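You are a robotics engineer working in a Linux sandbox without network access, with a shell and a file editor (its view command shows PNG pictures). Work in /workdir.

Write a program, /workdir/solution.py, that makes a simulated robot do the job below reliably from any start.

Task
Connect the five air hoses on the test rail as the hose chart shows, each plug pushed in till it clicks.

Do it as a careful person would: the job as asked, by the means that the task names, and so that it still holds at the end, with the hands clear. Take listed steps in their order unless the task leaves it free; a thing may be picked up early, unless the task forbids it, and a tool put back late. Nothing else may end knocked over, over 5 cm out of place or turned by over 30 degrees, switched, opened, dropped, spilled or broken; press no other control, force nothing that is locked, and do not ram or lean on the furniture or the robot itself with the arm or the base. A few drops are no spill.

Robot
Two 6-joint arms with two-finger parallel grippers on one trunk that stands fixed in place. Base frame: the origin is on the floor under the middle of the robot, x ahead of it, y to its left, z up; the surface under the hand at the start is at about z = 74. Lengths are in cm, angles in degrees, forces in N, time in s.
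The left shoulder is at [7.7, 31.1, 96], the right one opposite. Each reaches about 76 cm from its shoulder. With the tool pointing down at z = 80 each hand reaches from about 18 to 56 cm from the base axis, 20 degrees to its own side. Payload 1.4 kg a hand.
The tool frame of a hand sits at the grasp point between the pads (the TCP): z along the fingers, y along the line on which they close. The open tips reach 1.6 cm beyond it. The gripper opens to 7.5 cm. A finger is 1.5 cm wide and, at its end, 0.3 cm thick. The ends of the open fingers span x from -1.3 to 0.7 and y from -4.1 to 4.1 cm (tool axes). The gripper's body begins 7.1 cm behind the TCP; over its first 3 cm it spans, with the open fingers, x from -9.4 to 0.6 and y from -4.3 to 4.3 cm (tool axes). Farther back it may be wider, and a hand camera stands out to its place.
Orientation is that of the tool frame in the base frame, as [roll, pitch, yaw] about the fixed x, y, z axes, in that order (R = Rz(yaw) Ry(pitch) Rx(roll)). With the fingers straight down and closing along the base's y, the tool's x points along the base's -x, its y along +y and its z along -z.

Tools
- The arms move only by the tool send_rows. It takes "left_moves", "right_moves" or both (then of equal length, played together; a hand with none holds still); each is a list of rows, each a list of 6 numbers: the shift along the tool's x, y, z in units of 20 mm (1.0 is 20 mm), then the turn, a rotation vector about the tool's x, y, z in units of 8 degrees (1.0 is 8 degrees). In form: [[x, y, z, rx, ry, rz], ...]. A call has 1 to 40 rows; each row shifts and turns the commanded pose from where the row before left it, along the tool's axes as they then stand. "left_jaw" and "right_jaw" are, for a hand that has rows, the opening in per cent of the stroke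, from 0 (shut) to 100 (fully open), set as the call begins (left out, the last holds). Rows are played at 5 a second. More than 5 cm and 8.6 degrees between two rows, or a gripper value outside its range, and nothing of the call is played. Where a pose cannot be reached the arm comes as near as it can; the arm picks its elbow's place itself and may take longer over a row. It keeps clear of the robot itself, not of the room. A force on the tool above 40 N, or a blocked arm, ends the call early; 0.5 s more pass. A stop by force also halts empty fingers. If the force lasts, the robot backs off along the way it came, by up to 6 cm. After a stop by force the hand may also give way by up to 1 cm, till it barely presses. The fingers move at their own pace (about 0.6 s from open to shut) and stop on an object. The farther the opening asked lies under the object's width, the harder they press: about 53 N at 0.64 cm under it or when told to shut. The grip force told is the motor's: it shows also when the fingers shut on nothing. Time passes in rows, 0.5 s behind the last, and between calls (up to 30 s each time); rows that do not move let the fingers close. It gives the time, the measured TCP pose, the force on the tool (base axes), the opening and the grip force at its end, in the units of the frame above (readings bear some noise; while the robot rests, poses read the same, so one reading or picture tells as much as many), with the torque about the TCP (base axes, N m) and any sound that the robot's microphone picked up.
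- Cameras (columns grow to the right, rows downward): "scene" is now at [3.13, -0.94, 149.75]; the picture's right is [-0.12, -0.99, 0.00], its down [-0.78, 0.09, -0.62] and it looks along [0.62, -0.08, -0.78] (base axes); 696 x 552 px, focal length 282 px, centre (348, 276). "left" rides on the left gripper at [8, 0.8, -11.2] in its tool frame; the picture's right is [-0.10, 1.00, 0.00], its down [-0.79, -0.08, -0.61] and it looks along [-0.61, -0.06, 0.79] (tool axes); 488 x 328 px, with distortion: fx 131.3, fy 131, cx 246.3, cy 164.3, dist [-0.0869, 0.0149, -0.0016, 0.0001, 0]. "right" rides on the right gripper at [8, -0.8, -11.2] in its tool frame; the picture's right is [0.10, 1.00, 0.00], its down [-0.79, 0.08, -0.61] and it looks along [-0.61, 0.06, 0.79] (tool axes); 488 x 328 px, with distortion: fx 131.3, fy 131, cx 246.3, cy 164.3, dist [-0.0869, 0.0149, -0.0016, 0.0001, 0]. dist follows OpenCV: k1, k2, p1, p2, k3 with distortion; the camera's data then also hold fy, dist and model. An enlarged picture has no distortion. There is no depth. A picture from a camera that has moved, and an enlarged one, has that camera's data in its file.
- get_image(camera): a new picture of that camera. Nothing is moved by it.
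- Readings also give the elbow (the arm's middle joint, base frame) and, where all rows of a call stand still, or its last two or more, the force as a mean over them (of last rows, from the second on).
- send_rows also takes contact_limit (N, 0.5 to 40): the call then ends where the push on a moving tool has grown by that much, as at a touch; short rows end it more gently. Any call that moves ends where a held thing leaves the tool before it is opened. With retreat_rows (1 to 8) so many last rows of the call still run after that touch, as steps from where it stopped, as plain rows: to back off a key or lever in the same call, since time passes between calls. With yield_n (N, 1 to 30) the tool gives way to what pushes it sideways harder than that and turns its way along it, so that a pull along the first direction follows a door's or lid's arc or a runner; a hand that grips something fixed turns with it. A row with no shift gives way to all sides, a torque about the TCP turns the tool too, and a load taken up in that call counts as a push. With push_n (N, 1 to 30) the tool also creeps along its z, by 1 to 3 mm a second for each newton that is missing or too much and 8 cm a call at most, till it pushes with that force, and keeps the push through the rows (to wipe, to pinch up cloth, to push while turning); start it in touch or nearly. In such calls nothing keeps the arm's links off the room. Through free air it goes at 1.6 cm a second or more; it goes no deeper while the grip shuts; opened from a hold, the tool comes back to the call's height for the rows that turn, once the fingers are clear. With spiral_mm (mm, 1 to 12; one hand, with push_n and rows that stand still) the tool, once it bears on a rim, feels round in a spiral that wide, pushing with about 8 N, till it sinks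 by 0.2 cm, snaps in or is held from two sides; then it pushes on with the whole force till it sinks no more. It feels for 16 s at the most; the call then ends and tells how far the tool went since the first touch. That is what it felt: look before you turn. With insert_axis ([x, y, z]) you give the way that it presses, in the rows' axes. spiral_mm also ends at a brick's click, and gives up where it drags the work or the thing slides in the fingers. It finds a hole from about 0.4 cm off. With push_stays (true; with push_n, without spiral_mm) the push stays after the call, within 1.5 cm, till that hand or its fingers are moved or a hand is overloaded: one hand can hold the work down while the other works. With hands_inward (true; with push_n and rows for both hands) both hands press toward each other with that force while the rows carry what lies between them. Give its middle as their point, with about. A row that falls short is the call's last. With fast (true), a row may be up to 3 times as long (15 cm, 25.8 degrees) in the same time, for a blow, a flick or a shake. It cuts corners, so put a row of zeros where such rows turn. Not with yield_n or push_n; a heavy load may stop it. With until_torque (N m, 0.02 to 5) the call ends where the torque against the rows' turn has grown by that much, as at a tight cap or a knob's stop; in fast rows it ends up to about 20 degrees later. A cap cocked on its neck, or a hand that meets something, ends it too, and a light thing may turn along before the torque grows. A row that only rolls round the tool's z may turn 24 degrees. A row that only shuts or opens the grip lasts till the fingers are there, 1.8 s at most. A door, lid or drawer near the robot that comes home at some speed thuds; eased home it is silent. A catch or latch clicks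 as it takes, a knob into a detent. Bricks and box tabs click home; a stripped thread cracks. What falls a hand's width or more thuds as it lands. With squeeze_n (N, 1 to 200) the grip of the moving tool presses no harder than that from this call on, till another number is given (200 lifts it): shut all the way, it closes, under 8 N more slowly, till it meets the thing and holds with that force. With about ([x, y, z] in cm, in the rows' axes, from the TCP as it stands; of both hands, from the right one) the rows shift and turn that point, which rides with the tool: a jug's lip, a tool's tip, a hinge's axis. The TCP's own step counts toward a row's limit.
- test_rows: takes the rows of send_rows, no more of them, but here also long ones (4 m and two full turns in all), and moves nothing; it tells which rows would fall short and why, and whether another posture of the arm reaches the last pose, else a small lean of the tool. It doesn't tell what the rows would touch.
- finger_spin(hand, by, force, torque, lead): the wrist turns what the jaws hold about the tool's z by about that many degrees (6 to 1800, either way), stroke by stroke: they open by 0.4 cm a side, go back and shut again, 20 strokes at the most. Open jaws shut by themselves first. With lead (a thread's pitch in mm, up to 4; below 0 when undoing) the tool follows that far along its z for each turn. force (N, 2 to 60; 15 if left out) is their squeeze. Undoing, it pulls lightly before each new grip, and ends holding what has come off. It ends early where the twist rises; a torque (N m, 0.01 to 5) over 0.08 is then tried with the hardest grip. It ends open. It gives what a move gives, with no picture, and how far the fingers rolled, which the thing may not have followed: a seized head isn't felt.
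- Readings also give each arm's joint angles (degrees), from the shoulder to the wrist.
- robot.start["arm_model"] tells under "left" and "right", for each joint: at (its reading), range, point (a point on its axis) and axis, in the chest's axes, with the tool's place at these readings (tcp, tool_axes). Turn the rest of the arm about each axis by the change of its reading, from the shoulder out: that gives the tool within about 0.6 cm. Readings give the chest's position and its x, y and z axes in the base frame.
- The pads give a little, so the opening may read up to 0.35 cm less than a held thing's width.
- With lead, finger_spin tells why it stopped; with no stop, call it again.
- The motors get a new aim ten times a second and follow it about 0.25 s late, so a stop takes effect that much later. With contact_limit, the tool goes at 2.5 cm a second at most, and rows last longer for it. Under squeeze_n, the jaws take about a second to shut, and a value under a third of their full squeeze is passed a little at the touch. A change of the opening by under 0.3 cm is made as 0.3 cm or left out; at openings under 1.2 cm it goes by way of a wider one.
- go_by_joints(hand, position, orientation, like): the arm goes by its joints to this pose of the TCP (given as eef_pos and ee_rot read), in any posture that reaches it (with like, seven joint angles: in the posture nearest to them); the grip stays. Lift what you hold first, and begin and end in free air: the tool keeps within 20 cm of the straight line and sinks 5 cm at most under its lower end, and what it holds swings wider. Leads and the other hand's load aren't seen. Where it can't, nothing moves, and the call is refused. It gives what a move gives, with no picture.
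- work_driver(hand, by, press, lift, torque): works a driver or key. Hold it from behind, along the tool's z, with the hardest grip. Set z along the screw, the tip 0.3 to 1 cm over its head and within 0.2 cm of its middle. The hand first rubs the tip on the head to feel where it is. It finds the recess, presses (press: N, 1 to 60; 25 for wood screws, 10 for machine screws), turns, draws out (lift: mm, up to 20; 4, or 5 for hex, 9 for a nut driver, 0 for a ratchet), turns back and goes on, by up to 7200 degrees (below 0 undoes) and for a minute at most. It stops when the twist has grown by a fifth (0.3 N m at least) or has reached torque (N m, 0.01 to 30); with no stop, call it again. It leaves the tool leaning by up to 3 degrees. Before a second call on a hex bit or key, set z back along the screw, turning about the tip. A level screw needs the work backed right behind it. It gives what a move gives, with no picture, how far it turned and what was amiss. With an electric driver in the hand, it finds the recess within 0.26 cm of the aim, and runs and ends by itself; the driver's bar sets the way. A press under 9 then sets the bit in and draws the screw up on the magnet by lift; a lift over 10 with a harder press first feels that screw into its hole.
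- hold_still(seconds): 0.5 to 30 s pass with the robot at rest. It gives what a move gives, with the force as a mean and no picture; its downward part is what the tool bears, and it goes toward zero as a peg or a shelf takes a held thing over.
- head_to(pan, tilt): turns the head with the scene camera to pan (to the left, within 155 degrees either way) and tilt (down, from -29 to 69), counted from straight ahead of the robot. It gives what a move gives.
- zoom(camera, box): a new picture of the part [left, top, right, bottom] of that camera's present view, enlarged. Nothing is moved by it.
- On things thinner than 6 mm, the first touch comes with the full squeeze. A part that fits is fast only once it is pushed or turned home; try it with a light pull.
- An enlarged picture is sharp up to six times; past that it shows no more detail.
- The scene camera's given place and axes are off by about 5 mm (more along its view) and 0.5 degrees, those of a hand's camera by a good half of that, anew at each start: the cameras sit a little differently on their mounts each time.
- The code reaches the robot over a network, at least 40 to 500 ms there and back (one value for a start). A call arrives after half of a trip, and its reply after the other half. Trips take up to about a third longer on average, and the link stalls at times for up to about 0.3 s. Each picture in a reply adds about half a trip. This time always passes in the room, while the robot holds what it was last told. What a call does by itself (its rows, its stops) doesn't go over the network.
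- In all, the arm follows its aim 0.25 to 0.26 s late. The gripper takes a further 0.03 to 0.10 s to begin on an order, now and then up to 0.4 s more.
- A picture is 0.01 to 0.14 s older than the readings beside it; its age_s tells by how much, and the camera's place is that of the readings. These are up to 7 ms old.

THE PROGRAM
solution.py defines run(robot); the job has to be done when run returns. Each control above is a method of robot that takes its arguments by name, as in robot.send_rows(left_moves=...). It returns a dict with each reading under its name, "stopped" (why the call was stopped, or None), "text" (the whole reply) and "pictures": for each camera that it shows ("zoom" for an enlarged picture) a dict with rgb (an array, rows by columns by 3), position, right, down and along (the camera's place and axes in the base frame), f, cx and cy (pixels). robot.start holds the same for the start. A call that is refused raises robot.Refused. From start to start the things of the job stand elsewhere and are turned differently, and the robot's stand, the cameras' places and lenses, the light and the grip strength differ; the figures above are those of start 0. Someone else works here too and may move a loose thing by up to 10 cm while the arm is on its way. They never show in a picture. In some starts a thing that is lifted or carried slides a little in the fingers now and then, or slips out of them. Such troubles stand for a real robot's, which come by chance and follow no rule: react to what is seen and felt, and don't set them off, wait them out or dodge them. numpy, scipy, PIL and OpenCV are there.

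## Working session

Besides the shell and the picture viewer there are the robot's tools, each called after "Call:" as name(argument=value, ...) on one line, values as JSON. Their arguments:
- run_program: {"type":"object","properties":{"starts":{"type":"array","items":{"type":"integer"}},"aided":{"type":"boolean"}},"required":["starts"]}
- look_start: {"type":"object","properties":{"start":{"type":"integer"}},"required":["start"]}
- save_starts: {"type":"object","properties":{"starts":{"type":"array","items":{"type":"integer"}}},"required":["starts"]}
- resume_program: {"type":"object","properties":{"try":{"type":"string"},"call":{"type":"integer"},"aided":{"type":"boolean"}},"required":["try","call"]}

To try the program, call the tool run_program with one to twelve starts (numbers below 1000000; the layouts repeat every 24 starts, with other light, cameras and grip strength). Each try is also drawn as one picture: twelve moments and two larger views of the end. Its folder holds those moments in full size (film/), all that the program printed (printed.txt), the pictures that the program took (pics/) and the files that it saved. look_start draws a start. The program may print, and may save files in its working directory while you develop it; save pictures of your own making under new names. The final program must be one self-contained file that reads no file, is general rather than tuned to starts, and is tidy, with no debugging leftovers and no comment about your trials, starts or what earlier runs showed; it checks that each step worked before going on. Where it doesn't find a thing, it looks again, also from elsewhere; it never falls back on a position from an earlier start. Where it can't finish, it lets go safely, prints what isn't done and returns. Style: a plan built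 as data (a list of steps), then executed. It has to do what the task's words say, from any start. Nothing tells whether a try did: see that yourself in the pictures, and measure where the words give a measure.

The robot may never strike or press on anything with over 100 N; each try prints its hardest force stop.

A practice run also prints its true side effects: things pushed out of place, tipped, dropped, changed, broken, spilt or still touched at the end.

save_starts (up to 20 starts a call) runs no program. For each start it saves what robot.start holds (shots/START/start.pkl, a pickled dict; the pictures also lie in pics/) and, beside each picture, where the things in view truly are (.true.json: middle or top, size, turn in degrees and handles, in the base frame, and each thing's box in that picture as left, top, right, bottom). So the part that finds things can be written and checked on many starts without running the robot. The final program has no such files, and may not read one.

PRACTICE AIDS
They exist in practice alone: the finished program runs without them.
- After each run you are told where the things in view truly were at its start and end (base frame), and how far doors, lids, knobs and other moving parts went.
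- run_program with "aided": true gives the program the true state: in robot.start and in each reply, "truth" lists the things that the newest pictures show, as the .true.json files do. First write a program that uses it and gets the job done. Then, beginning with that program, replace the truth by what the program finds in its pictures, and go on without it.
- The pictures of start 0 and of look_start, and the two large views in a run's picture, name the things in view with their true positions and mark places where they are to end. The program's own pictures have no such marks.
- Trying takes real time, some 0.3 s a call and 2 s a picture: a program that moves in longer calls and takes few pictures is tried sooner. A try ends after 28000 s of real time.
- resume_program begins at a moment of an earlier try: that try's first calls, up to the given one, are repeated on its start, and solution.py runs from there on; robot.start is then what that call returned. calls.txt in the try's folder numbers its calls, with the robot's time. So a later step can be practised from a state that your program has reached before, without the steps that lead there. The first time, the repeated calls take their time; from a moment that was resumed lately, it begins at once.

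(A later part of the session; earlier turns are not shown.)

```bash
cd /workdir; wc -l dev/*.py; cat dev/b.sh
```

```text
    24 dev/an1.py
    26 dev/an2.py
    20 dev/an3.py
    14 dev/an4.py
    48 dev/an5.py
   138 dev/arm.py
   100 dev/base.py
     6 dev/data.py
    79 dev/dbg.py
    24 dev/exp1.py
    64 dev/exp10.py
    26 dev/exp11.py
    19 dev/exp12.py
    35 dev/exp2.py
    12 dev/exp20.py
    11 dev/exp21.py
    22 dev/exp3.py
    20 dev/exp4.py
    21 dev/exp5.py
    23 dev/exp6.py
    31 dev/exp7.py
    40 dev/exp8.py
    10 dev/exp9.py
   130 dev/geo.py
    99 dev/hand.py
   170 dev/job.py
   166 dev/layout.py
   129 dev/plan.py
   129 dev/plug.py
   106 dev/plug_old.py
   195 dev/rail.py
    39 dev/show.py
    24 dev/t_col.py
    21 dev/t_lay.py
    10 dev/t_m.py
    19 dev/t_none.py
    17 dev/t_p2.py
    17 dev/t_pitch.py
    25 dev/t_plan.py
    31 dev/t_plug.py
    15 dev/t_rail.py
    14 dev/t_shape.py
     6 dev/t_v.py
  2175 total
cd /workdir/dev; ./mk.sh geo.py rail.py plug.py layout.py arm.py hand.py plan.py job.py dbg.py ${1:-exp20.py}; cd ..; python -c "import solution"; date
```

```bash
cd /workdir; cat dev/geo.py dev/rail.py dev/plug.py
```

```text
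from itertools import product

import numpy as np
import cv2
from scipy.optimize import least_squares
from scipy.spatial.transform import Rotation

UP = np.array([0.0, 0.0, 1.0])


def unit(v):
    v = np.asarray(v, float)
    return v / np.linalg.norm(v, axis=-1, keepdims=True)


def turn(vector):
    """Rotation matrix of a rotation vector (radians)."""
    return cv2.Rodrigues(np.asarray(vector, float))[0]


def turn_of(matrix):
    """Rotation vector (radians) of a rotation matrix."""
    sine = 0.5 * np.array([matrix[2, 1] - matrix[1, 2], matrix[0, 2] - matrix[2, 0], matrix[1, 0] - matrix[0, 1]])
    size = np.linalg.norm(sine) + 1e-12
    return sine / size * np.arctan2(size, 0.5 * (np.trace(matrix) - 1.0))


def frame(rotation, position):
    pose = np.eye(4)
    pose[:3, :3], pose[:3, 3] = rotation, position
    return pose


def inverse(pose):
    return frame(pose[:3, :3].T, -pose[:3, :3].T @ pose[:3, 3])


def apply(pose, points):
    return np.asarray(points, float) @ pose[:3, :3].T + pose[:3, 3]


def shifted(pose, shift):
    return frame(pose[:3, :3], pose[:3, 3] + shift)


def difference(goal, pose):
    """The shift and the turn (base axes) that take a pose to the goal."""
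    return np.r_[goal[:3, 3] - pose[:3, 3], turn_of(goal[:3, :3] @ pose[:3, :3].T)]


def squared_up(matrix):
    u, _, v = np.linalg.svd(np.asarray(matrix, float))
    return u @ v


def wrap(degrees):
    return (degrees + 180.0) % 360.0 - 180.0


def level(heading):
    """Level unit vector with this heading (degrees)."""
    return np.array([np.cos(np.radians(heading)), np.sin(np.radians(heading)), 0.0])


def heading_of(vector):
    return float(np.degrees(np.arctan2(vector[1], vector[0])))


def axes_along(direction):
    """Axes with x along the direction and y level."""
    x = unit(direction)
    y = unit(np.cross(UP, x))
    return np.column_stack([x, y, np.cross(x, y)])


def tool_axes(heading, tilt, roll=0.0):
    """Fingers down, leaning by tilt towards the heading, then rolled about the heading."""
    ahead = level(heading)
    y = np.cross(UP, ahead)
    z = np.sin(np.radians(tilt)) * ahead - np.cos(np.radians(tilt)) * UP
    return turn(ahead * np.radians(roll)) @ np.column_stack([np.cross(y, z), y, z])


class View:
    """A picture without distortion, with its camera's pose."""

    def __init__(self, picture):
        self.rgb = np.asarray(picture["rgb"], np.float32)
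        self.pose = frame(squared_up(np.column_stack([picture["right"], picture["down"], picture["along"]])),
                          picture["position"])
        self.f = float(picture["f"])
        self.centre = np.array([picture["cx"], picture["cy"]], float)
        self.size = np.array(self.rgb.shape[1::-1])

    def project(self, points, pose=None):
        local = apply(inverse(self.pose if pose is None else pose), points)
        return self.centre - 0.5 + self.f * local[..., :2] / np.maximum(local[..., 2:], 0.1)

    def ray(self, pixels):
        xy = (np.asarray(pixels, float) + 0.5 - self.centre) / self.f
        return np.concatenate([xy, np.ones(xy.shape[:-1] + (1,))], -1) @ self.pose[:3, :3].T

    def at_height(self, pixels, z):
        ray = self.ray(pixels)
        return self.pose[:3, 3] + ray * (z - self.pose[2, 3]) / np.minimum(ray[..., 2:], -1e-3)

    def inside(self, pixels, margin=1):
        return np.all((pixels >= margin) & (pixels <= self.size - 1 - margin), axis=-1)

    def scale_at(self, point):
        """Pixels per cm at a point."""
        return self.f / max(apply(inverse(self.pose), point)[2], 1.0)


def sample(image, pixels):
    """Bilinear samples of an image at an array of pixel places with two leading axes."""
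    pixels = np.asarray(pixels, np.float32)
    return cv2.remap(image, pixels[..., 0], pixels[..., 1], cv2.INTER_LINEAR, borderMode=cv2.BORDER_REPLICATE)


def peak_of(scores):
    """Best score of a map and its place (column, row) to a fraction of a cell."""
    row, col = np.unravel_index(np.argmax(scores), scores.shape)
    place = np.array([col, row], float)
    for axis, (line, at) in enumerate(((scores[row], col), (scores[:, col], row))):
        if 0 < at < len(line) - 1:
            bend = line[at - 1] - 2 * line[at] + line[at + 1]
            place[axis] += 0.5 * (line[at - 1] - line[at + 1]) / min(bend, -1e-9)
    return float(scores[row, col]), place


PORTS = {"UP": 0.0, "DOWN": 4.2, "A": 10.0, "B": 14.2, "C": 18.4, "D": 22.6, "P": 26.8,
         "IN": 32.6, "OUT": 36.8, "AIR": 42.6}
PORT_U = np.array(list(PORTS.values()))
PORT_HEIGHT = 4.45
FACE_RES = 20
FACE_U = (-5.0, 47.6)
FACE_V = (-6.0, 6.0)


def blueness(rgb):
    return (rgb[..., 2] - 0.5 * (rgb[..., 0] + rgb[..., 1])) / (rgb.sum(-1) + 30.0)


def ring_pattern(radius):
    """Blueness of a port's rings at these distances from its middle."""
    return np.interp(radius, [0.38, 0.5, 0.73, 0.83, 1.0, 1.12], [0.0, 1.0, 1.0, -0.8, -0.8, 0.0]).astype(np.float32)


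class Rail:
    """The test rail. Its frame has its origin in the first port, x into the ports, y to the left, z up."""

    def __init__(self, pose):
        self.pose = pose
        self.patches = []

    @property
    def table_z(self):
        return self.pose[2, 3] - PORT_HEIGHT

    @property
    def heading(self):
        return heading_of(self.pose[:3, 0])

    def point(self, u, out=0.0, v=0.0):
        """The place u along the row of ports, out in front of the face and v above the ports."""
        u, out, v = np.broadcast_arrays(u, out, v)
        return apply(self.pose, np.stack([-out, -u, v], -1))

    def coordinates(self, points):
        """u, out and v of places."""
        local = apply(inverse(self.pose), points)
        return np.stack([-local[..., 1], -local[..., 0], local[..., 2]], -1)

    @staticmethod
    def posed(x):
        return Rail(frame(turn([0, 0, x[3]]), x[:3]))

    @classmethod
    def find(cls, view, table_z):
        """Looks for the row of ten rings in a wide view."""
        middle = view.at_height(view.size / 2.0, table_z + PORT_HEIGHT)
        scale = view.scale_at(middle)
        squash = abs(unit(middle - view.pose[:3, 3])[0])
        half = np.ceil(1.5 * scale * np.array([1, squash])).astype(int)
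        cols, rows = np.meshgrid(np.arange(-half[0], half[0] + 1), np.arange(-half[1], half[1] + 1))
        pattern = ring_pattern(np.hypot(cols, rows / squash) / scale)
        image = cv2.GaussianBlur(blueness(view.rgb), (0, 0), 0.7)
        match = cv2.matchTemplate(image, pattern, cv2.TM_CCOEFF_NORMED)
        rows, cols = np.nonzero((match == cv2.dilate(match, np.ones((9, 9)))) & (match > 0.5))
        best = np.argsort(-match[rows, cols])[:30]
        pixels = np.column_stack([cols[best], rows[best]]) + half
        places = view.at_height(pixels, table_z + PORT_HEIGHT)[:, :2]
        top = (0.0, None)
        for first in places:
            for second in places:
                span = np.linalg.norm(second - first)
                if span < 12 or (second - first)[1] > -0.7 * span:
                    continue
                for i, j in zip(*np.nonzero(np.abs(PORT_U[None] - PORT_U[:, None] - span) < 0.04 * span)):
                    row = first + np.outer((PORT_U - PORT_U[i]) / (PORT_U[j] - PORT_U[i]), second - first)
                    gaps = np.linalg.norm(row[:, None] - places, axis=2)
                    score = np.clip(1.5 - gaps.min(1) / 0.5, 0, 1).sum()
                    if score > top[0]:
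                        top = (score, row, gaps)
        if top[0] < 7.0:
            return None
        _, row, gaps = top
        seen = gaps.min(1) < 0.7
        guess = np.r_[row[0], table_z + PORT_HEIGHT, np.radians(heading_of(row[-1] - row[0]) + 90)]
        return cls.fitted(guess, [(view, u, pixels[k]) for u, k in zip(PORT_U[seen], gaps.argmin(1)[seen])])

    @classmethod
    def fitted(cls, guess, sightings):
        def misses(x):
            rail = cls.posed(x)
            return np.concatenate([view.project(rail.point(u)) - pixel for view, u, pixel in sightings])
        return cls.posed(least_squares(misses, guess, loss="soft_l1").x)

    def flatten(self, view, pose=None):
        """The face as the view shows it, seen square on, and where the view covers it."""
        u = np.arange(FACE_U[0] * FACE_RES, FACE_U[1] * FACE_RES) / FACE_RES
        v = -np.arange(FACE_V[0] * FACE_RES, FACE_V[1] * FACE_RES) / FACE_RES
        pixels = view.project(self.point(u[None], 0.0, v[:, None]), pose)
        return sample(view.rgb, pixels), view.inside(pixels)

    @staticmethod
    def cell(u, v):
        return np.round([(u - FACE_U[0]) * FACE_RES, (FACE_V[1] - v) * FACE_RES]).astype(int)

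    def refined(self, views):
        """A closer fit to enlarged views, with the face's print kept as patches to steer by."""
        half, reach = int(1.3 * FACE_RES), int(0.8 * FACE_RES)
        steps = np.arange(-half, half + 1) / FACE_RES
        pattern = ring_pattern(np.hypot(*np.meshgrid(steps, steps)))
        sightings = []
        for view in views:
            face, covered = self.flatten(view)
            for u in PORT_U:
                col, row = self.cell(u, 0.0)
                window = np.s_[row - half - reach:row + half + reach + 1, col - half - reach:col + half + reach + 1]
                if covered[window].all():
                    score, place = peak_of(cv2.matchTemplate(blueness(face[window]), pattern, cv2.TM_CCOEFF_NORMED))
                    du, dv = (place - reach) / FACE_RES
                    if score > 0.7:
                        sightings.append((view, u, view.project(self.point(u + du, 0.0, -dv))))
        if len({u for _, u, _ in sightings}) < 8:
            return None
        rail = self.fitted(np.r_[self.pose[:3, 3], np.radians(self.heading)], sightings)
        faces, covers = zip(*(rail.flatten(view) for view in views))
        covers = np.array(covers, np.float32)[..., None]
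        rail.cut_patches((np.array(faces) * covers).sum(0) / np.maximum(covers.sum(0), 1.0))
        return rail

    @staticmethod
    def print_of(face):
        """Shading-free picture of what is printed on the face."""
        return cv2.GaussianBlur(np.log(face[..., 0] + face[..., 1] + 25.0), (0, 0), 1.0)

    def cut_patches(self, face):
        image = self.print_of(face)
        spots = [(u + du, dv, 0.6, 0.6) for u in PORT_U for du in (-0.65, 0.65) for dv in (-0.65, 0.65)]
        spots += [(u + du, 2.7, 0.85, 0.95) for u in PORT_U for du in (-1.1, 0.0, 1.1)]
        for first, last in ((-1.2, 5.4), (13.0, 23.8), (31.4, 38.0), (41.3, 43.9)):
            spots += [(u, -2.7, 0.8, 0.62) for u in np.linspace(first, last, int((last - first) / 1.0) + 1)]
        for u, v, half_u, half_v in spots:
            (col, row), half = self.cell(u, v), (np.array([half_u, half_v]) * FACE_RES).astype(int)
            patch = image[row - half[1]:row + half[1] + 1, col - half[0]:col + half[0] + 1].copy()
            if patch.std() > 0.12:
                self.patches.append((np.array([col, row]), half, patch))

    def match_maps(self, view, pose, reach):
        face, covered = self.flatten(view, pose)
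        pad = int(reach * FACE_RES)
        image = np.pad(self.print_of(face), pad, mode="edge")
        maps = []
        for cell, half, patch in self.patches:
            (left, top), (right, bottom) = cell - half, cell + half + 1
            if covered[top:bottom, left:right].all():
                window = image[top:bottom + 2 * pad, left:right + 2 * pad]
                maps.append((cell, cv2.matchTemplate(window, patch, cv2.TM_CCOEFF_NORMED)))
        return maps, pad

    def locate_camera(self, view, guess, reach):
        """The true pose of a camera that sees the face, from a guess that is off by up to reach (cm) there.

        Returns the pose and the number of patches that agree with it, or None.
        """
        pose = guess
        maps, pad = self.match_maps(view, pose, reach)
        if len(maps) < 6:
            return None
        votes = sum(cv2.dilate(np.clip(scores - 0.55, 0, None) ** 2, np.ones((5, 5))) for _, scores in maps)
        du, dv = (peak_of(cv2.GaussianBlur(votes, (0, 0), 2.0))[1] - pad) / FACE_RES
        pose = shifted(pose, self.point(0.0) - self.point(du, 0.0, -dv))
        for window, least in ((0.5, 0.78), (0.3, 0.82), (0.15, 0.85)):
            maps, pad = self.match_maps(view, pose, window)
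            places, pixels = [], []
            for cell, scores in maps:
                score, place = peak_of(scores)
                if score > least and np.abs(place - pad).max() < pad:
                    u, v = np.array([cell, cell + place - pad]).T / FACE_RES
                    both = self.point(FACE_U[0] + u, 0.0, FACE_V[1] - v)
                    places.append(both[0])
                    pixels.append(view.project(both[1], pose))
            if len(places) < 6:
                return None
            places, pixels = np.array(places), np.array(pixels)
            pivot, start = places.mean(0), pose
            scale = view.scale_at(pivot)

            def moved(x):
                rotation = turn(x[3:])
                return frame(rotation, pivot - rotation @ pivot + x[:3]) @ start

            def misses(x):
                trial = moved(x)
                seen = (view.project(places, trial) - pixels) / (0.025 * scale)
                return np.r_[seen.ravel(), turn_of(trial[:3, :3] @ guess[:3, :3].T) / np.radians(3.0)]

            fit = least_squares(misses, np.zeros(6), loss="cauchy", f_scale=1.5)
            pose = moved(fit.x)
        agreeing = int((np.linalg.norm(fit.fun[:-3].reshape(-1, 2), axis=1) < 3.0).sum())
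        return (pose, agreeing) if agreeing >= 6 else None



PLUG_LENGTH = 4.3
BODY_RADIUS, HOSE_RADIUS = 0.85, 0.3
BODY_MIDDLE, BODY_END = 1.3, 2.3
BODY_PROFILE = ((0.0, 0.48), (0.4, BODY_RADIUS), (BODY_END, BODY_RADIUS))
HUES = {"red": (0.62, 0.2, 0.18), "yellow": (0.48, 0.4, 0.12), "green": (0.22, 0.5, 0.28),
        "blue": (0.17, 0.29, 0.54), "white": (0.333, 0.333, 0.333), "brass": (0.46, 0.345, 0.195)}


class Plug:
    """Where a plug is: the middle of its rear end and the direction of its pin."""

    def __init__(self, rear, axis):
        self.rear, self.axis = np.asarray(rear, float), unit(axis)

    def at(self, along):
        return self.rear + np.multiply.outer(along, self.axis)

    @property
    def middle(self):
        return self.at(BODY_MIDDLE)

    @property
    def tip(self):
        return self.at(PLUG_LENGTH)

    @property
    def heading(self):
        return heading_of(self.axis)

    @property
    def pose(self):
        return frame(axes_along(self.axis), self.middle)

    def carried(self, pose):
        return Plug(apply(pose, self.rear), pose[:3, :3] @ self.axis)

    def nudged(self, change):
        """The plug shifted along, to the side and up, and swung to the side and up."""
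        axis = unit(self.pose[:3, :3] @ np.r_[1.0, change[3:]])
        return Plug(apply(self.pose, change[:3]) - BODY_MIDDLE * axis, axis)

    def outline(self, view, width):
        """The coloured body's outline and its shoulder's crease, as far as they show within this width (cm).

        Returns the points in the plug's frame, their pixels, the outward normals there and which are on the crease.
        """
        def ring(along, radius, angles):
            return np.column_stack([np.full(len(angles), along - BODY_MIDDLE), radius * np.cos(angles), radius * np.sin(angles)])

        rings = np.vstack([ring(*step, np.linspace(0, 2 * np.pi, 90, endpoint=False)) for step in BODY_PROFILE])
        pixels = view.project(apply(self.pose, rings))
        hull = cv2.convexHull(pixels.astype(np.float32), returnPoints=False)[:, 0]
        hull = np.r_[hull, hull[0]]
        run = np.r_[0.0, np.cumsum(np.linalg.norm(np.diff(pixels[hull], axis=0), axis=1))]
        outer = np.column_stack([np.interp(np.linspace(0, run[-1], 64, endpoint=False), run, column) for column in rings[hull].T])
        eye = apply(inverse(self.pose), view.pose[:3, 3])
        angles = np.arctan2(eye[2], eye[1]) + np.linspace(-0.8, 0.8, 13)
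        points = np.vstack([outer, ring(*BODY_PROFILE[1], angles)])
        tangents = np.vstack([np.roll(outer, 1, 0) - np.roll(outer, -1, 0), ring(BODY_MIDDLE, 0.1, angles + np.pi / 2)])
        pixels = view.project(apply(self.pose, points))
        normals = unit(view.project(apply(self.pose, points + 0.1 * tangents)) - pixels)[:, ::-1] * [1, -1]
        normals *= np.sign(((pixels - pixels[:64].mean(0)) * normals).sum(1, keepdims=True))
        shown = np.abs(points[:, 1]) < width / 2
        return points[shown], pixels[shown], normals[shown], (np.arange(len(points)) >= 64)[shown]


def tones(rgb):
    """Hue (the shares of red, green and blue) and a weighted brightness of each pixel."""
    total = rgb.sum(-1, keepdims=True) + 18.0
    return np.concatenate([(rgb + 6.0) / total, 0.22 * np.log(total)], -1).astype(np.float32)


def edge_scores(tone, pixels, normals, crease, colour, gap):
    """How much each place looks like the plug's outline, with the plug against the normal's way."""
    inner, outer = sample(tone, pixels - gap * normals), sample(tone, pixels + gap * normals)
    off_in, off_out = (np.linalg.norm(side[..., :3] - HUES[colour], axis=-1) for side in (inner, outer))
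    step = np.maximum(off_out - off_in, 0)
    if colour == "white":
        step = step + np.maximum(inner[..., 3] - outer[..., 3], 0.4 * (outer[..., 3] - inner[..., 3]))
    step = np.where(crease, 1.5 * np.linalg.norm(inner - outer, axis=-1), step)
    return step / (0.12 + step) * np.exp(-(off_in / (0.08 if colour == "white" else 0.25)) ** 2)


def fit_plug(view, colour, guess, reach, doubts, width=2.0):
    """Fits a plug to its outline, from a guess that is off by up to reach (cm) across the view.

    doubts tell how far the guess may be off along, to the side and up (cm), and swung to the side and up (degrees).
    Returns the plug and the share of its outline that was seen.
    """
    tone = tones(cv2.GaussianBlur(view.rgb, (0, 0), 0.9))
    scale = view.scale_at(guess.middle)
    doubts = np.r_[doubts[:3], np.radians(doubts[3:])]

    def refined(change):
        for window in (0.24, 0.16, 0.1, 0.07):
            points, pixels, normals, crease = guess.nudged(change).outline(view, width)
            offsets = np.linspace(-window, window, 29)[:, None]
            scores = edge_scores(tone, pixels + scale * offsets[..., None] * normals, normals, crease, colour,
                                 max(0.035 * scale, 1.3))
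            peak = offsets[np.argmax(scores * (1 - 0.2 * (offsets / window) ** 2), 0), 0]
            weights = scores ** 4 * (np.abs(offsets - peak) < 0.06) + 1e-12
            edges = pixels + scale * normals * np.average(offsets + 0 * weights, 0, weights)[:, None]
            trust = np.clip(scores.max(0) / 0.25, 0, 1)

            def misses(x):
                return ((view.project(apply(guess.nudged(x).pose, points)) - edges) * normals).sum(1) / scale

            slopes = np.column_stack([(misses(change + step) - misses(change)) / 1e-3 for step in 1e-3 * np.eye(5)])
            for _ in range(4):
                miss = misses(change)
                weighted = slopes.T * trust ** 2 / ((0.2 * window + 0.02) ** 2 + miss ** 2)
                change = change - np.linalg.solve(weighted @ slopes + np.diag(doubts ** -2.0),
                                                  weighted @ miss + change / doubts ** 2)
        seen = float(np.mean((np.abs(misses(change)) < 0.045) & (trust > 0.6)))
        return seen - 0.005 * np.sum((change / doubts) ** 2), seen, change

    _, pixels, normals, crease = guess.outline(view, width)
    steps = np.arange(-reach, reach + 0.01, 0.06)
    shifts = np.stack(np.meshgrid(steps, steps), -1).reshape(-1, 2)
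    scores = edge_scores(tone, pixels + scale * shifts[:, None], normals, crease, colour, 0.1 * scale).mean(1)
    starts = [np.zeros(5)]
    for _ in range(3):
        shift = shifts[np.argmax(scores)]
        scores[np.linalg.norm(shifts - shift, axis=1) < 0.25] = 0.0
        starts.append(np.r_[guess.pose[:3, :3].T @ view.pose[:3, :2] @ shift, 0.0, 0.0])
    _, seen, change = max(map(refined, starts), key=lambda fit: fit[0])
    return guess.nudged(change), seen
```

```bash
cd /workdir; cat dev/arm.py dev/hand.py
```

```text
STIFFNESS = np.array([80.0, 80.0, 80.0, 12.0, 12.0, 12.0])
STICTION = np.radians([0.4, 0.65, 0.55, 0.45, 0.5, 0.45]) * [1, 1, -1, 1, 1, 1]
STILL = [0.0] * 6


class Trouble(Exception):
    """Something did not work as it should."""


class Link:
    """The connection to the robot, with its latest readings and the sounds it has heard."""

    def __init__(self, robot):
        self.robot, self.reply = robot, robot.start

    def call(self, name, **arguments):
        self.reply = getattr(self.robot, name)(**arguments)
        return self.reply

    def picture(self, camera):
        return View(self.robot.get_image(camera=camera)["pictures"][camera])

    def zoom(self, camera, box):
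        return View(self.robot.zoom(camera=camera, box=[int(round(edge)) for edge in box])["pictures"]["zoom"])


class Arm:
    """One arm. It tracks its command, and learns how far its readings are from where it truly is."""

    def __init__(self, link, name):
        self.link, self.name = link, name
        self.side = 1.0 if name == "left" else -1.0
        start = link.robot.start
        model = start["arm_model"][name]
        chest = frame(np.transpose(start["chest axes"]), start["chest position"])
        self.real = np.linalg.norm(model["axis"], axis=1) > 0.5
        self.home = np.radians(model["at"])[self.real]
        self.limits = np.radians(model["range"])[self.real].T
        self.pivots = apply(chest, np.array(model["point"])[self.real])
        self.axes = unit(np.array(model["axis"])[self.real]) @ chest[:3, :3].T
        self.tool = chest @ frame(squared_up(np.transpose(model["tool_axes"])), model["tcp"])
        self.aim = self.reading
        self.bias, self.sag = np.zeros(9), np.zeros(6)
        self.doubt = np.diag(np.r_[np.radians([0.7, 0.9, 0.9, 2.0, 2.0, 2.0]), 0.4, 0.6, 0.6] ** 2)

    def read(self, key):
        return self.link.reply[f"{self.name}_{key}"]

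    @property
    def reading(self):
        return frame(Rotation.from_euler("xyz", self.read("ee_rot"), degrees=True).as_matrix(), self.read("eef_pos"))

    @property
    def joints(self):
        return self.solve(self.reading, np.radians(self.read("joint angles"))[self.real])[0]

    def chain(self, joints):
        """The tool's pose, the joints' places and the Jacobian at these joint angles."""
        rotation, shift = np.eye(3), np.zeros(3)
        pivots, axes = np.empty((6, 3)), np.empty((6, 3))
        for i, angle in enumerate(joints - self.home):
            pivots[i], axes[i] = rotation @ self.pivots[i] + shift, rotation @ self.axes[i]
            rotation = rotation @ turn(self.axes[i] * angle)
            shift = pivots[i] - rotation @ self.pivots[i]
        pose = frame(rotation, shift) @ self.tool
        return pose, pivots, np.vstack([np.cross(axes, pose[:3, 3] - pivots).T, axes.T])

    def solve(self, pose, joints=None):
        """Joint angles for a pose of the tool, and by how much (cm) they miss it."""
        joints = self.home if joints is None else joints
        weights = np.array([1.0, 1.0, 1.0, 20.0, 20.0, 20.0])
        for _ in range(30):
            now, _, jacobian = self.chain(joints)
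            miss, jacobian = weights * difference(pose, now), weights[:, None] * jacobian
            step = np.linalg.solve(jacobian.T @ jacobian + np.eye(6), jacobian.T @ miss)
            moved = np.clip(joints + step * min(1.0, 0.5 / (np.abs(step).max() + 1e-9)), *self.limits)
            if np.abs(moved - joints).max() < 2e-5:
                break
            joints = moved
        return joints, float(np.linalg.norm(miss))

    def true_pose(self, joints=None):
        joints = self.joints if joints is None else joints
        return shifted(self.chain(joints + self.bias[:6])[0], self.bias[6:])

    def joints_for(self, pose, seed=None):
        """The joint readings at which the tool truly has this pose, and the miss."""
        seed = self.joints if seed is None else seed
        joints, miss = self.solve(shifted(pose, -self.bias[6:]), seed + self.bias[:6])
        return joints - self.bias[:6], miss

    def learn(self, pose):
        """Takes in that the tool truly has this pose now."""
        joints = self.joints
        self.doubt += np.diag(np.r_[np.full(6, np.radians(0.15)), np.full(3, 0.1)] ** 2)
        slopes = np.hstack([self.chain(joints + self.bias[:6])[2], np.eye(6, 3)])
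        noise = np.diag([0.02, 0.02, 0.02, 0.002, 0.002, 0.002]) ** 2
        gain = self.doubt @ slopes.T @ np.linalg.inv(slopes @ self.doubt @ slopes.T + noise)
        for _ in range(2):
            self.bias += gain @ difference(pose, self.true_pose(joints))
        self.doubt -= gain @ slopes @ self.doubt

    def play(self, aims, pace=2.5, jaw=None, rest=0, **options):
        """Commands the tool through these poses, by pace (cm) a row at most."""
        rows = []
        for aim in aims:
            step = difference(aim, self.aim)
            spin = self.aim[:3, :3].T @ step[3:]
            count = int(max(np.linalg.norm(step[:3]) / pace, np.degrees(np.linalg.norm(spin)) / min(3 * pace, 8.0))) + 1
            for i in range(count):
                axes = self.aim[:3, :3] @ turn(spin * i / count)
                rows.append((np.r_[axes.T @ step[:3] / 2.0, np.degrees(spin) / 8.0] / count).tolist())
            self.aim = aim
        rows += [STILL] * rest
        if jaw is not None:
            options[self.name + "_jaw"] = jaw
        for first in range(0, len(rows), 40):
            reply = self.link.call("send_rows", **{self.name + "_moves": rows[first:first + 40]}, **options)
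            if reply["stopped"]:
                self.aim = self.reading
                raise Trouble(f"the {self.name} arm stopped: {reply['stopped']}")

    def play_joints(self, path, **options):
        self.play([self.chain(joints + self.sag)[0] for joints in path], **options)

    def move(self, *poses, **options):
        """Moves through true poses of the tool."""
        path = [self.joints]
        for pose in poses:
            path.append(self.joints_for(pose, path[-1])[0])
        self.play_joints(path[1:], **options)

    @staticmethod
    def shaken(joints):
        """A dying shake about these angles, which leaves no joint stuck short of its command."""
        return [joints + STICTION * size * (-1) ** i for i, size in enumerate(np.linspace(2.0, 0.7, 8)) for _ in range(3)] + [joints]


GRIP_TILT = 40.0
NEUTRAL = np.radians([0.0, 30.0, 100.0, 30.0, 90.0, 0.0])
GRIP_ALONG, GRIP_ABOVE = 0.7, 0.75
PLUG_WIDTH, HOSE_WIDTH = (1.3, 1.8), (0.2, 1.8)
STROKE = 7.5
FINGERTIP = np.array([0.5, 0.0, 1.6])
HAND_BALLS = np.array([[-0.4, 0.0, 0.2, 1.6], [-1.6, 0.0, -2.0, 2.7], [-3.2, 0.0, -4.8, 3.8], [-4.4, 0.0, -9.0, 5.2],
                       [-4.4, 0.0, -14.0, 4.8], [-4.4, 0.0, -19.0, 4.8], [3.5, 0.0, -11.8, 2.6], [8.7, 0.0, -12.0, 2.9]])


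class Hand(Arm):
    """An arm with its gripper, its camera and the plug it holds (in the tool's frame)."""

    def __init__(self, link, name):
        super().__init__(link, name)
        self.camera = link.picture(name)
        self.camera.pose = inverse(self.reading) @ self.camera.pose
        self.held = None
        self.calibrated = False

    def look(self, point, magnification):
        """An enlarged view about a point of the tool's frame, with its camera's pose in that frame."""
        half = self.camera.size / (2.0 * magnification)
        middle = np.clip(self.camera.project(point), half, self.camera.size - half)
        view = self.link.zoom(self.name, np.r_[middle - half, middle + half])
        view.pose = inverse(self.reading) @ view.pose
        return view

    def see_plug(self, colour, guess, reach, doubts):
        """Fits a plug that is given in the base frame. Returns it and the share of its outline that was seen."""
        tool = self.true_pose()
        view = self.look(apply(inverse(tool), guess.middle), 6.0 if reach < 1.0 else 4.5)
        view.pose = tool @ view.pose
        return fit_plug(view, colour, guess, reach, doubts, 1.45 if self.held else 2.0)

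    def see_rail(self, rail, point, magnification):
        """Corrects what the arm knows of its true pose by the print on the rail. Tells whether it saw the print."""
        tool = self.true_pose()
        view = self.look(apply(inverse(tool), point), magnification)
        found = rail.locate_camera(view, tool @ view.pose, 1.8 if self.calibrated else 2.8)
        if found is not None:
            self.learn(found[0] @ inverse(view.pose))
        return found is not None

    def balls(self, joints):
        """Centres and radii of balls that cover the gripper, the camera and the forearm."""
        pose, pivots, _ = self.chain(joints + self.bias[:6])
        forearm = [pivots[3] + share * (pivots[2] - pivots[3]) for share in (0.0, 0.3, 0.6, 1.0)]
        return np.vstack([apply(pose, HAND_BALLS[:, :3]), forearm]) + self.bias[6:], np.r_[HAND_BALLS[:, 3], [6.0] * 4]

    def reaches(self, pose, seed=NEUTRAL):
        """The joint angles for a true pose, or None where it is beyond the arm or near its limits."""
        joints, miss = self.joints_for(pose, seed)
        spare = np.degrees(np.minimum(joints - self.limits[0], self.limits[1] - joints))
        return joints if miss < 0.05 and (spare > [4.0, 4.0, 6.0, 4.0, 10.0, 4.0]).all() and joints[2] > np.radians(33.0) else None

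    def strain(self, places, heading, tilt=GRIP_TILT):
        """How awkward it is to work at these places with this heading: 0 is easy, 2 is about the limit."""
        wrist = places - (24.0 * np.sin(np.radians(tilt)) - 4.4 * np.cos(np.radians(tilt))) * level(heading) - self.pivots[0]
        twist = wrap(heading - np.degrees(np.arctan2(wrist[..., 1], wrist[..., 0])))
        return ((np.hypot(wrist[..., 0], wrist[..., 1]) - 34.0) / 14.0) ** 2 + (twist / 80.0) ** 2

    def route(self, start, goal):
        count = int(np.degrees(np.abs(goal - start).max()) / 7.0) + 1
        return [start + (goal - start) * (i + 1) / count for i in range(count)]

    def travel(self, joints, **options):
        """Goes far, by turning each joint evenly."""
        self.sag = np.zeros(6)
        self.play_joints(self.route(self.joints, joints), **options)

    def settle(self, pose, share):
        """Comes to rest at a true pose, and makes up for this share of the sag that is left from now on."""
        joints = self.joints_for(pose)[0]
        self.play_joints(self.shaken(joints))
        self.sag += share * np.clip(joints - self.joints, -0.03, 0.03)

    def open_to(self, opening):
        self.play([], jaw=100.0 * opening / STROKE, rest=4)

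    def pose_with_tip(self, goal):
        """The pose of the tool at which the held plug's tip has this pose."""
        side = unit(np.cross(np.cross(self.held.axis, [0.0, 1.0, 0.0]), self.held.axis))
        return goal @ inverse(frame(np.column_stack([self.held.axis, side, np.cross(self.held.axis, side)]), self.held.tip))

    def rock_in(self, pose, direction, force, angle):
        """Pushes the held plug with this force while it rocks about its tip in a dying spiral."""
        joints = self.joints_for(pose)[0]
        tip = apply(pose, self.held.tip)
        wrench = np.r_[direction, np.cross(tip - pose[:3, 3], direction)]
        lead = self.chain(joints)[2].T @ wrench / 100.0 / STIFFNESS
        path = [joints + share * force * lead for share in (1 / 3, 2 / 3, 1.0)]
        ramp = path[::-1] + [joints]
        for i, size in enumerate(np.radians(np.linspace(angle, 1.0, 24))):
            rock = turn(size * axes_along(direction)[:, 1:] @ [np.cos(i * np.pi / 4), np.sin(i * np.pi / 4)])
            path.append(self.joints_for(frame(rock, tip - rock @ tip) @ pose, joints)[0] + force * lead)
        self.play_joints(path + ramp, pace=4.5)
```

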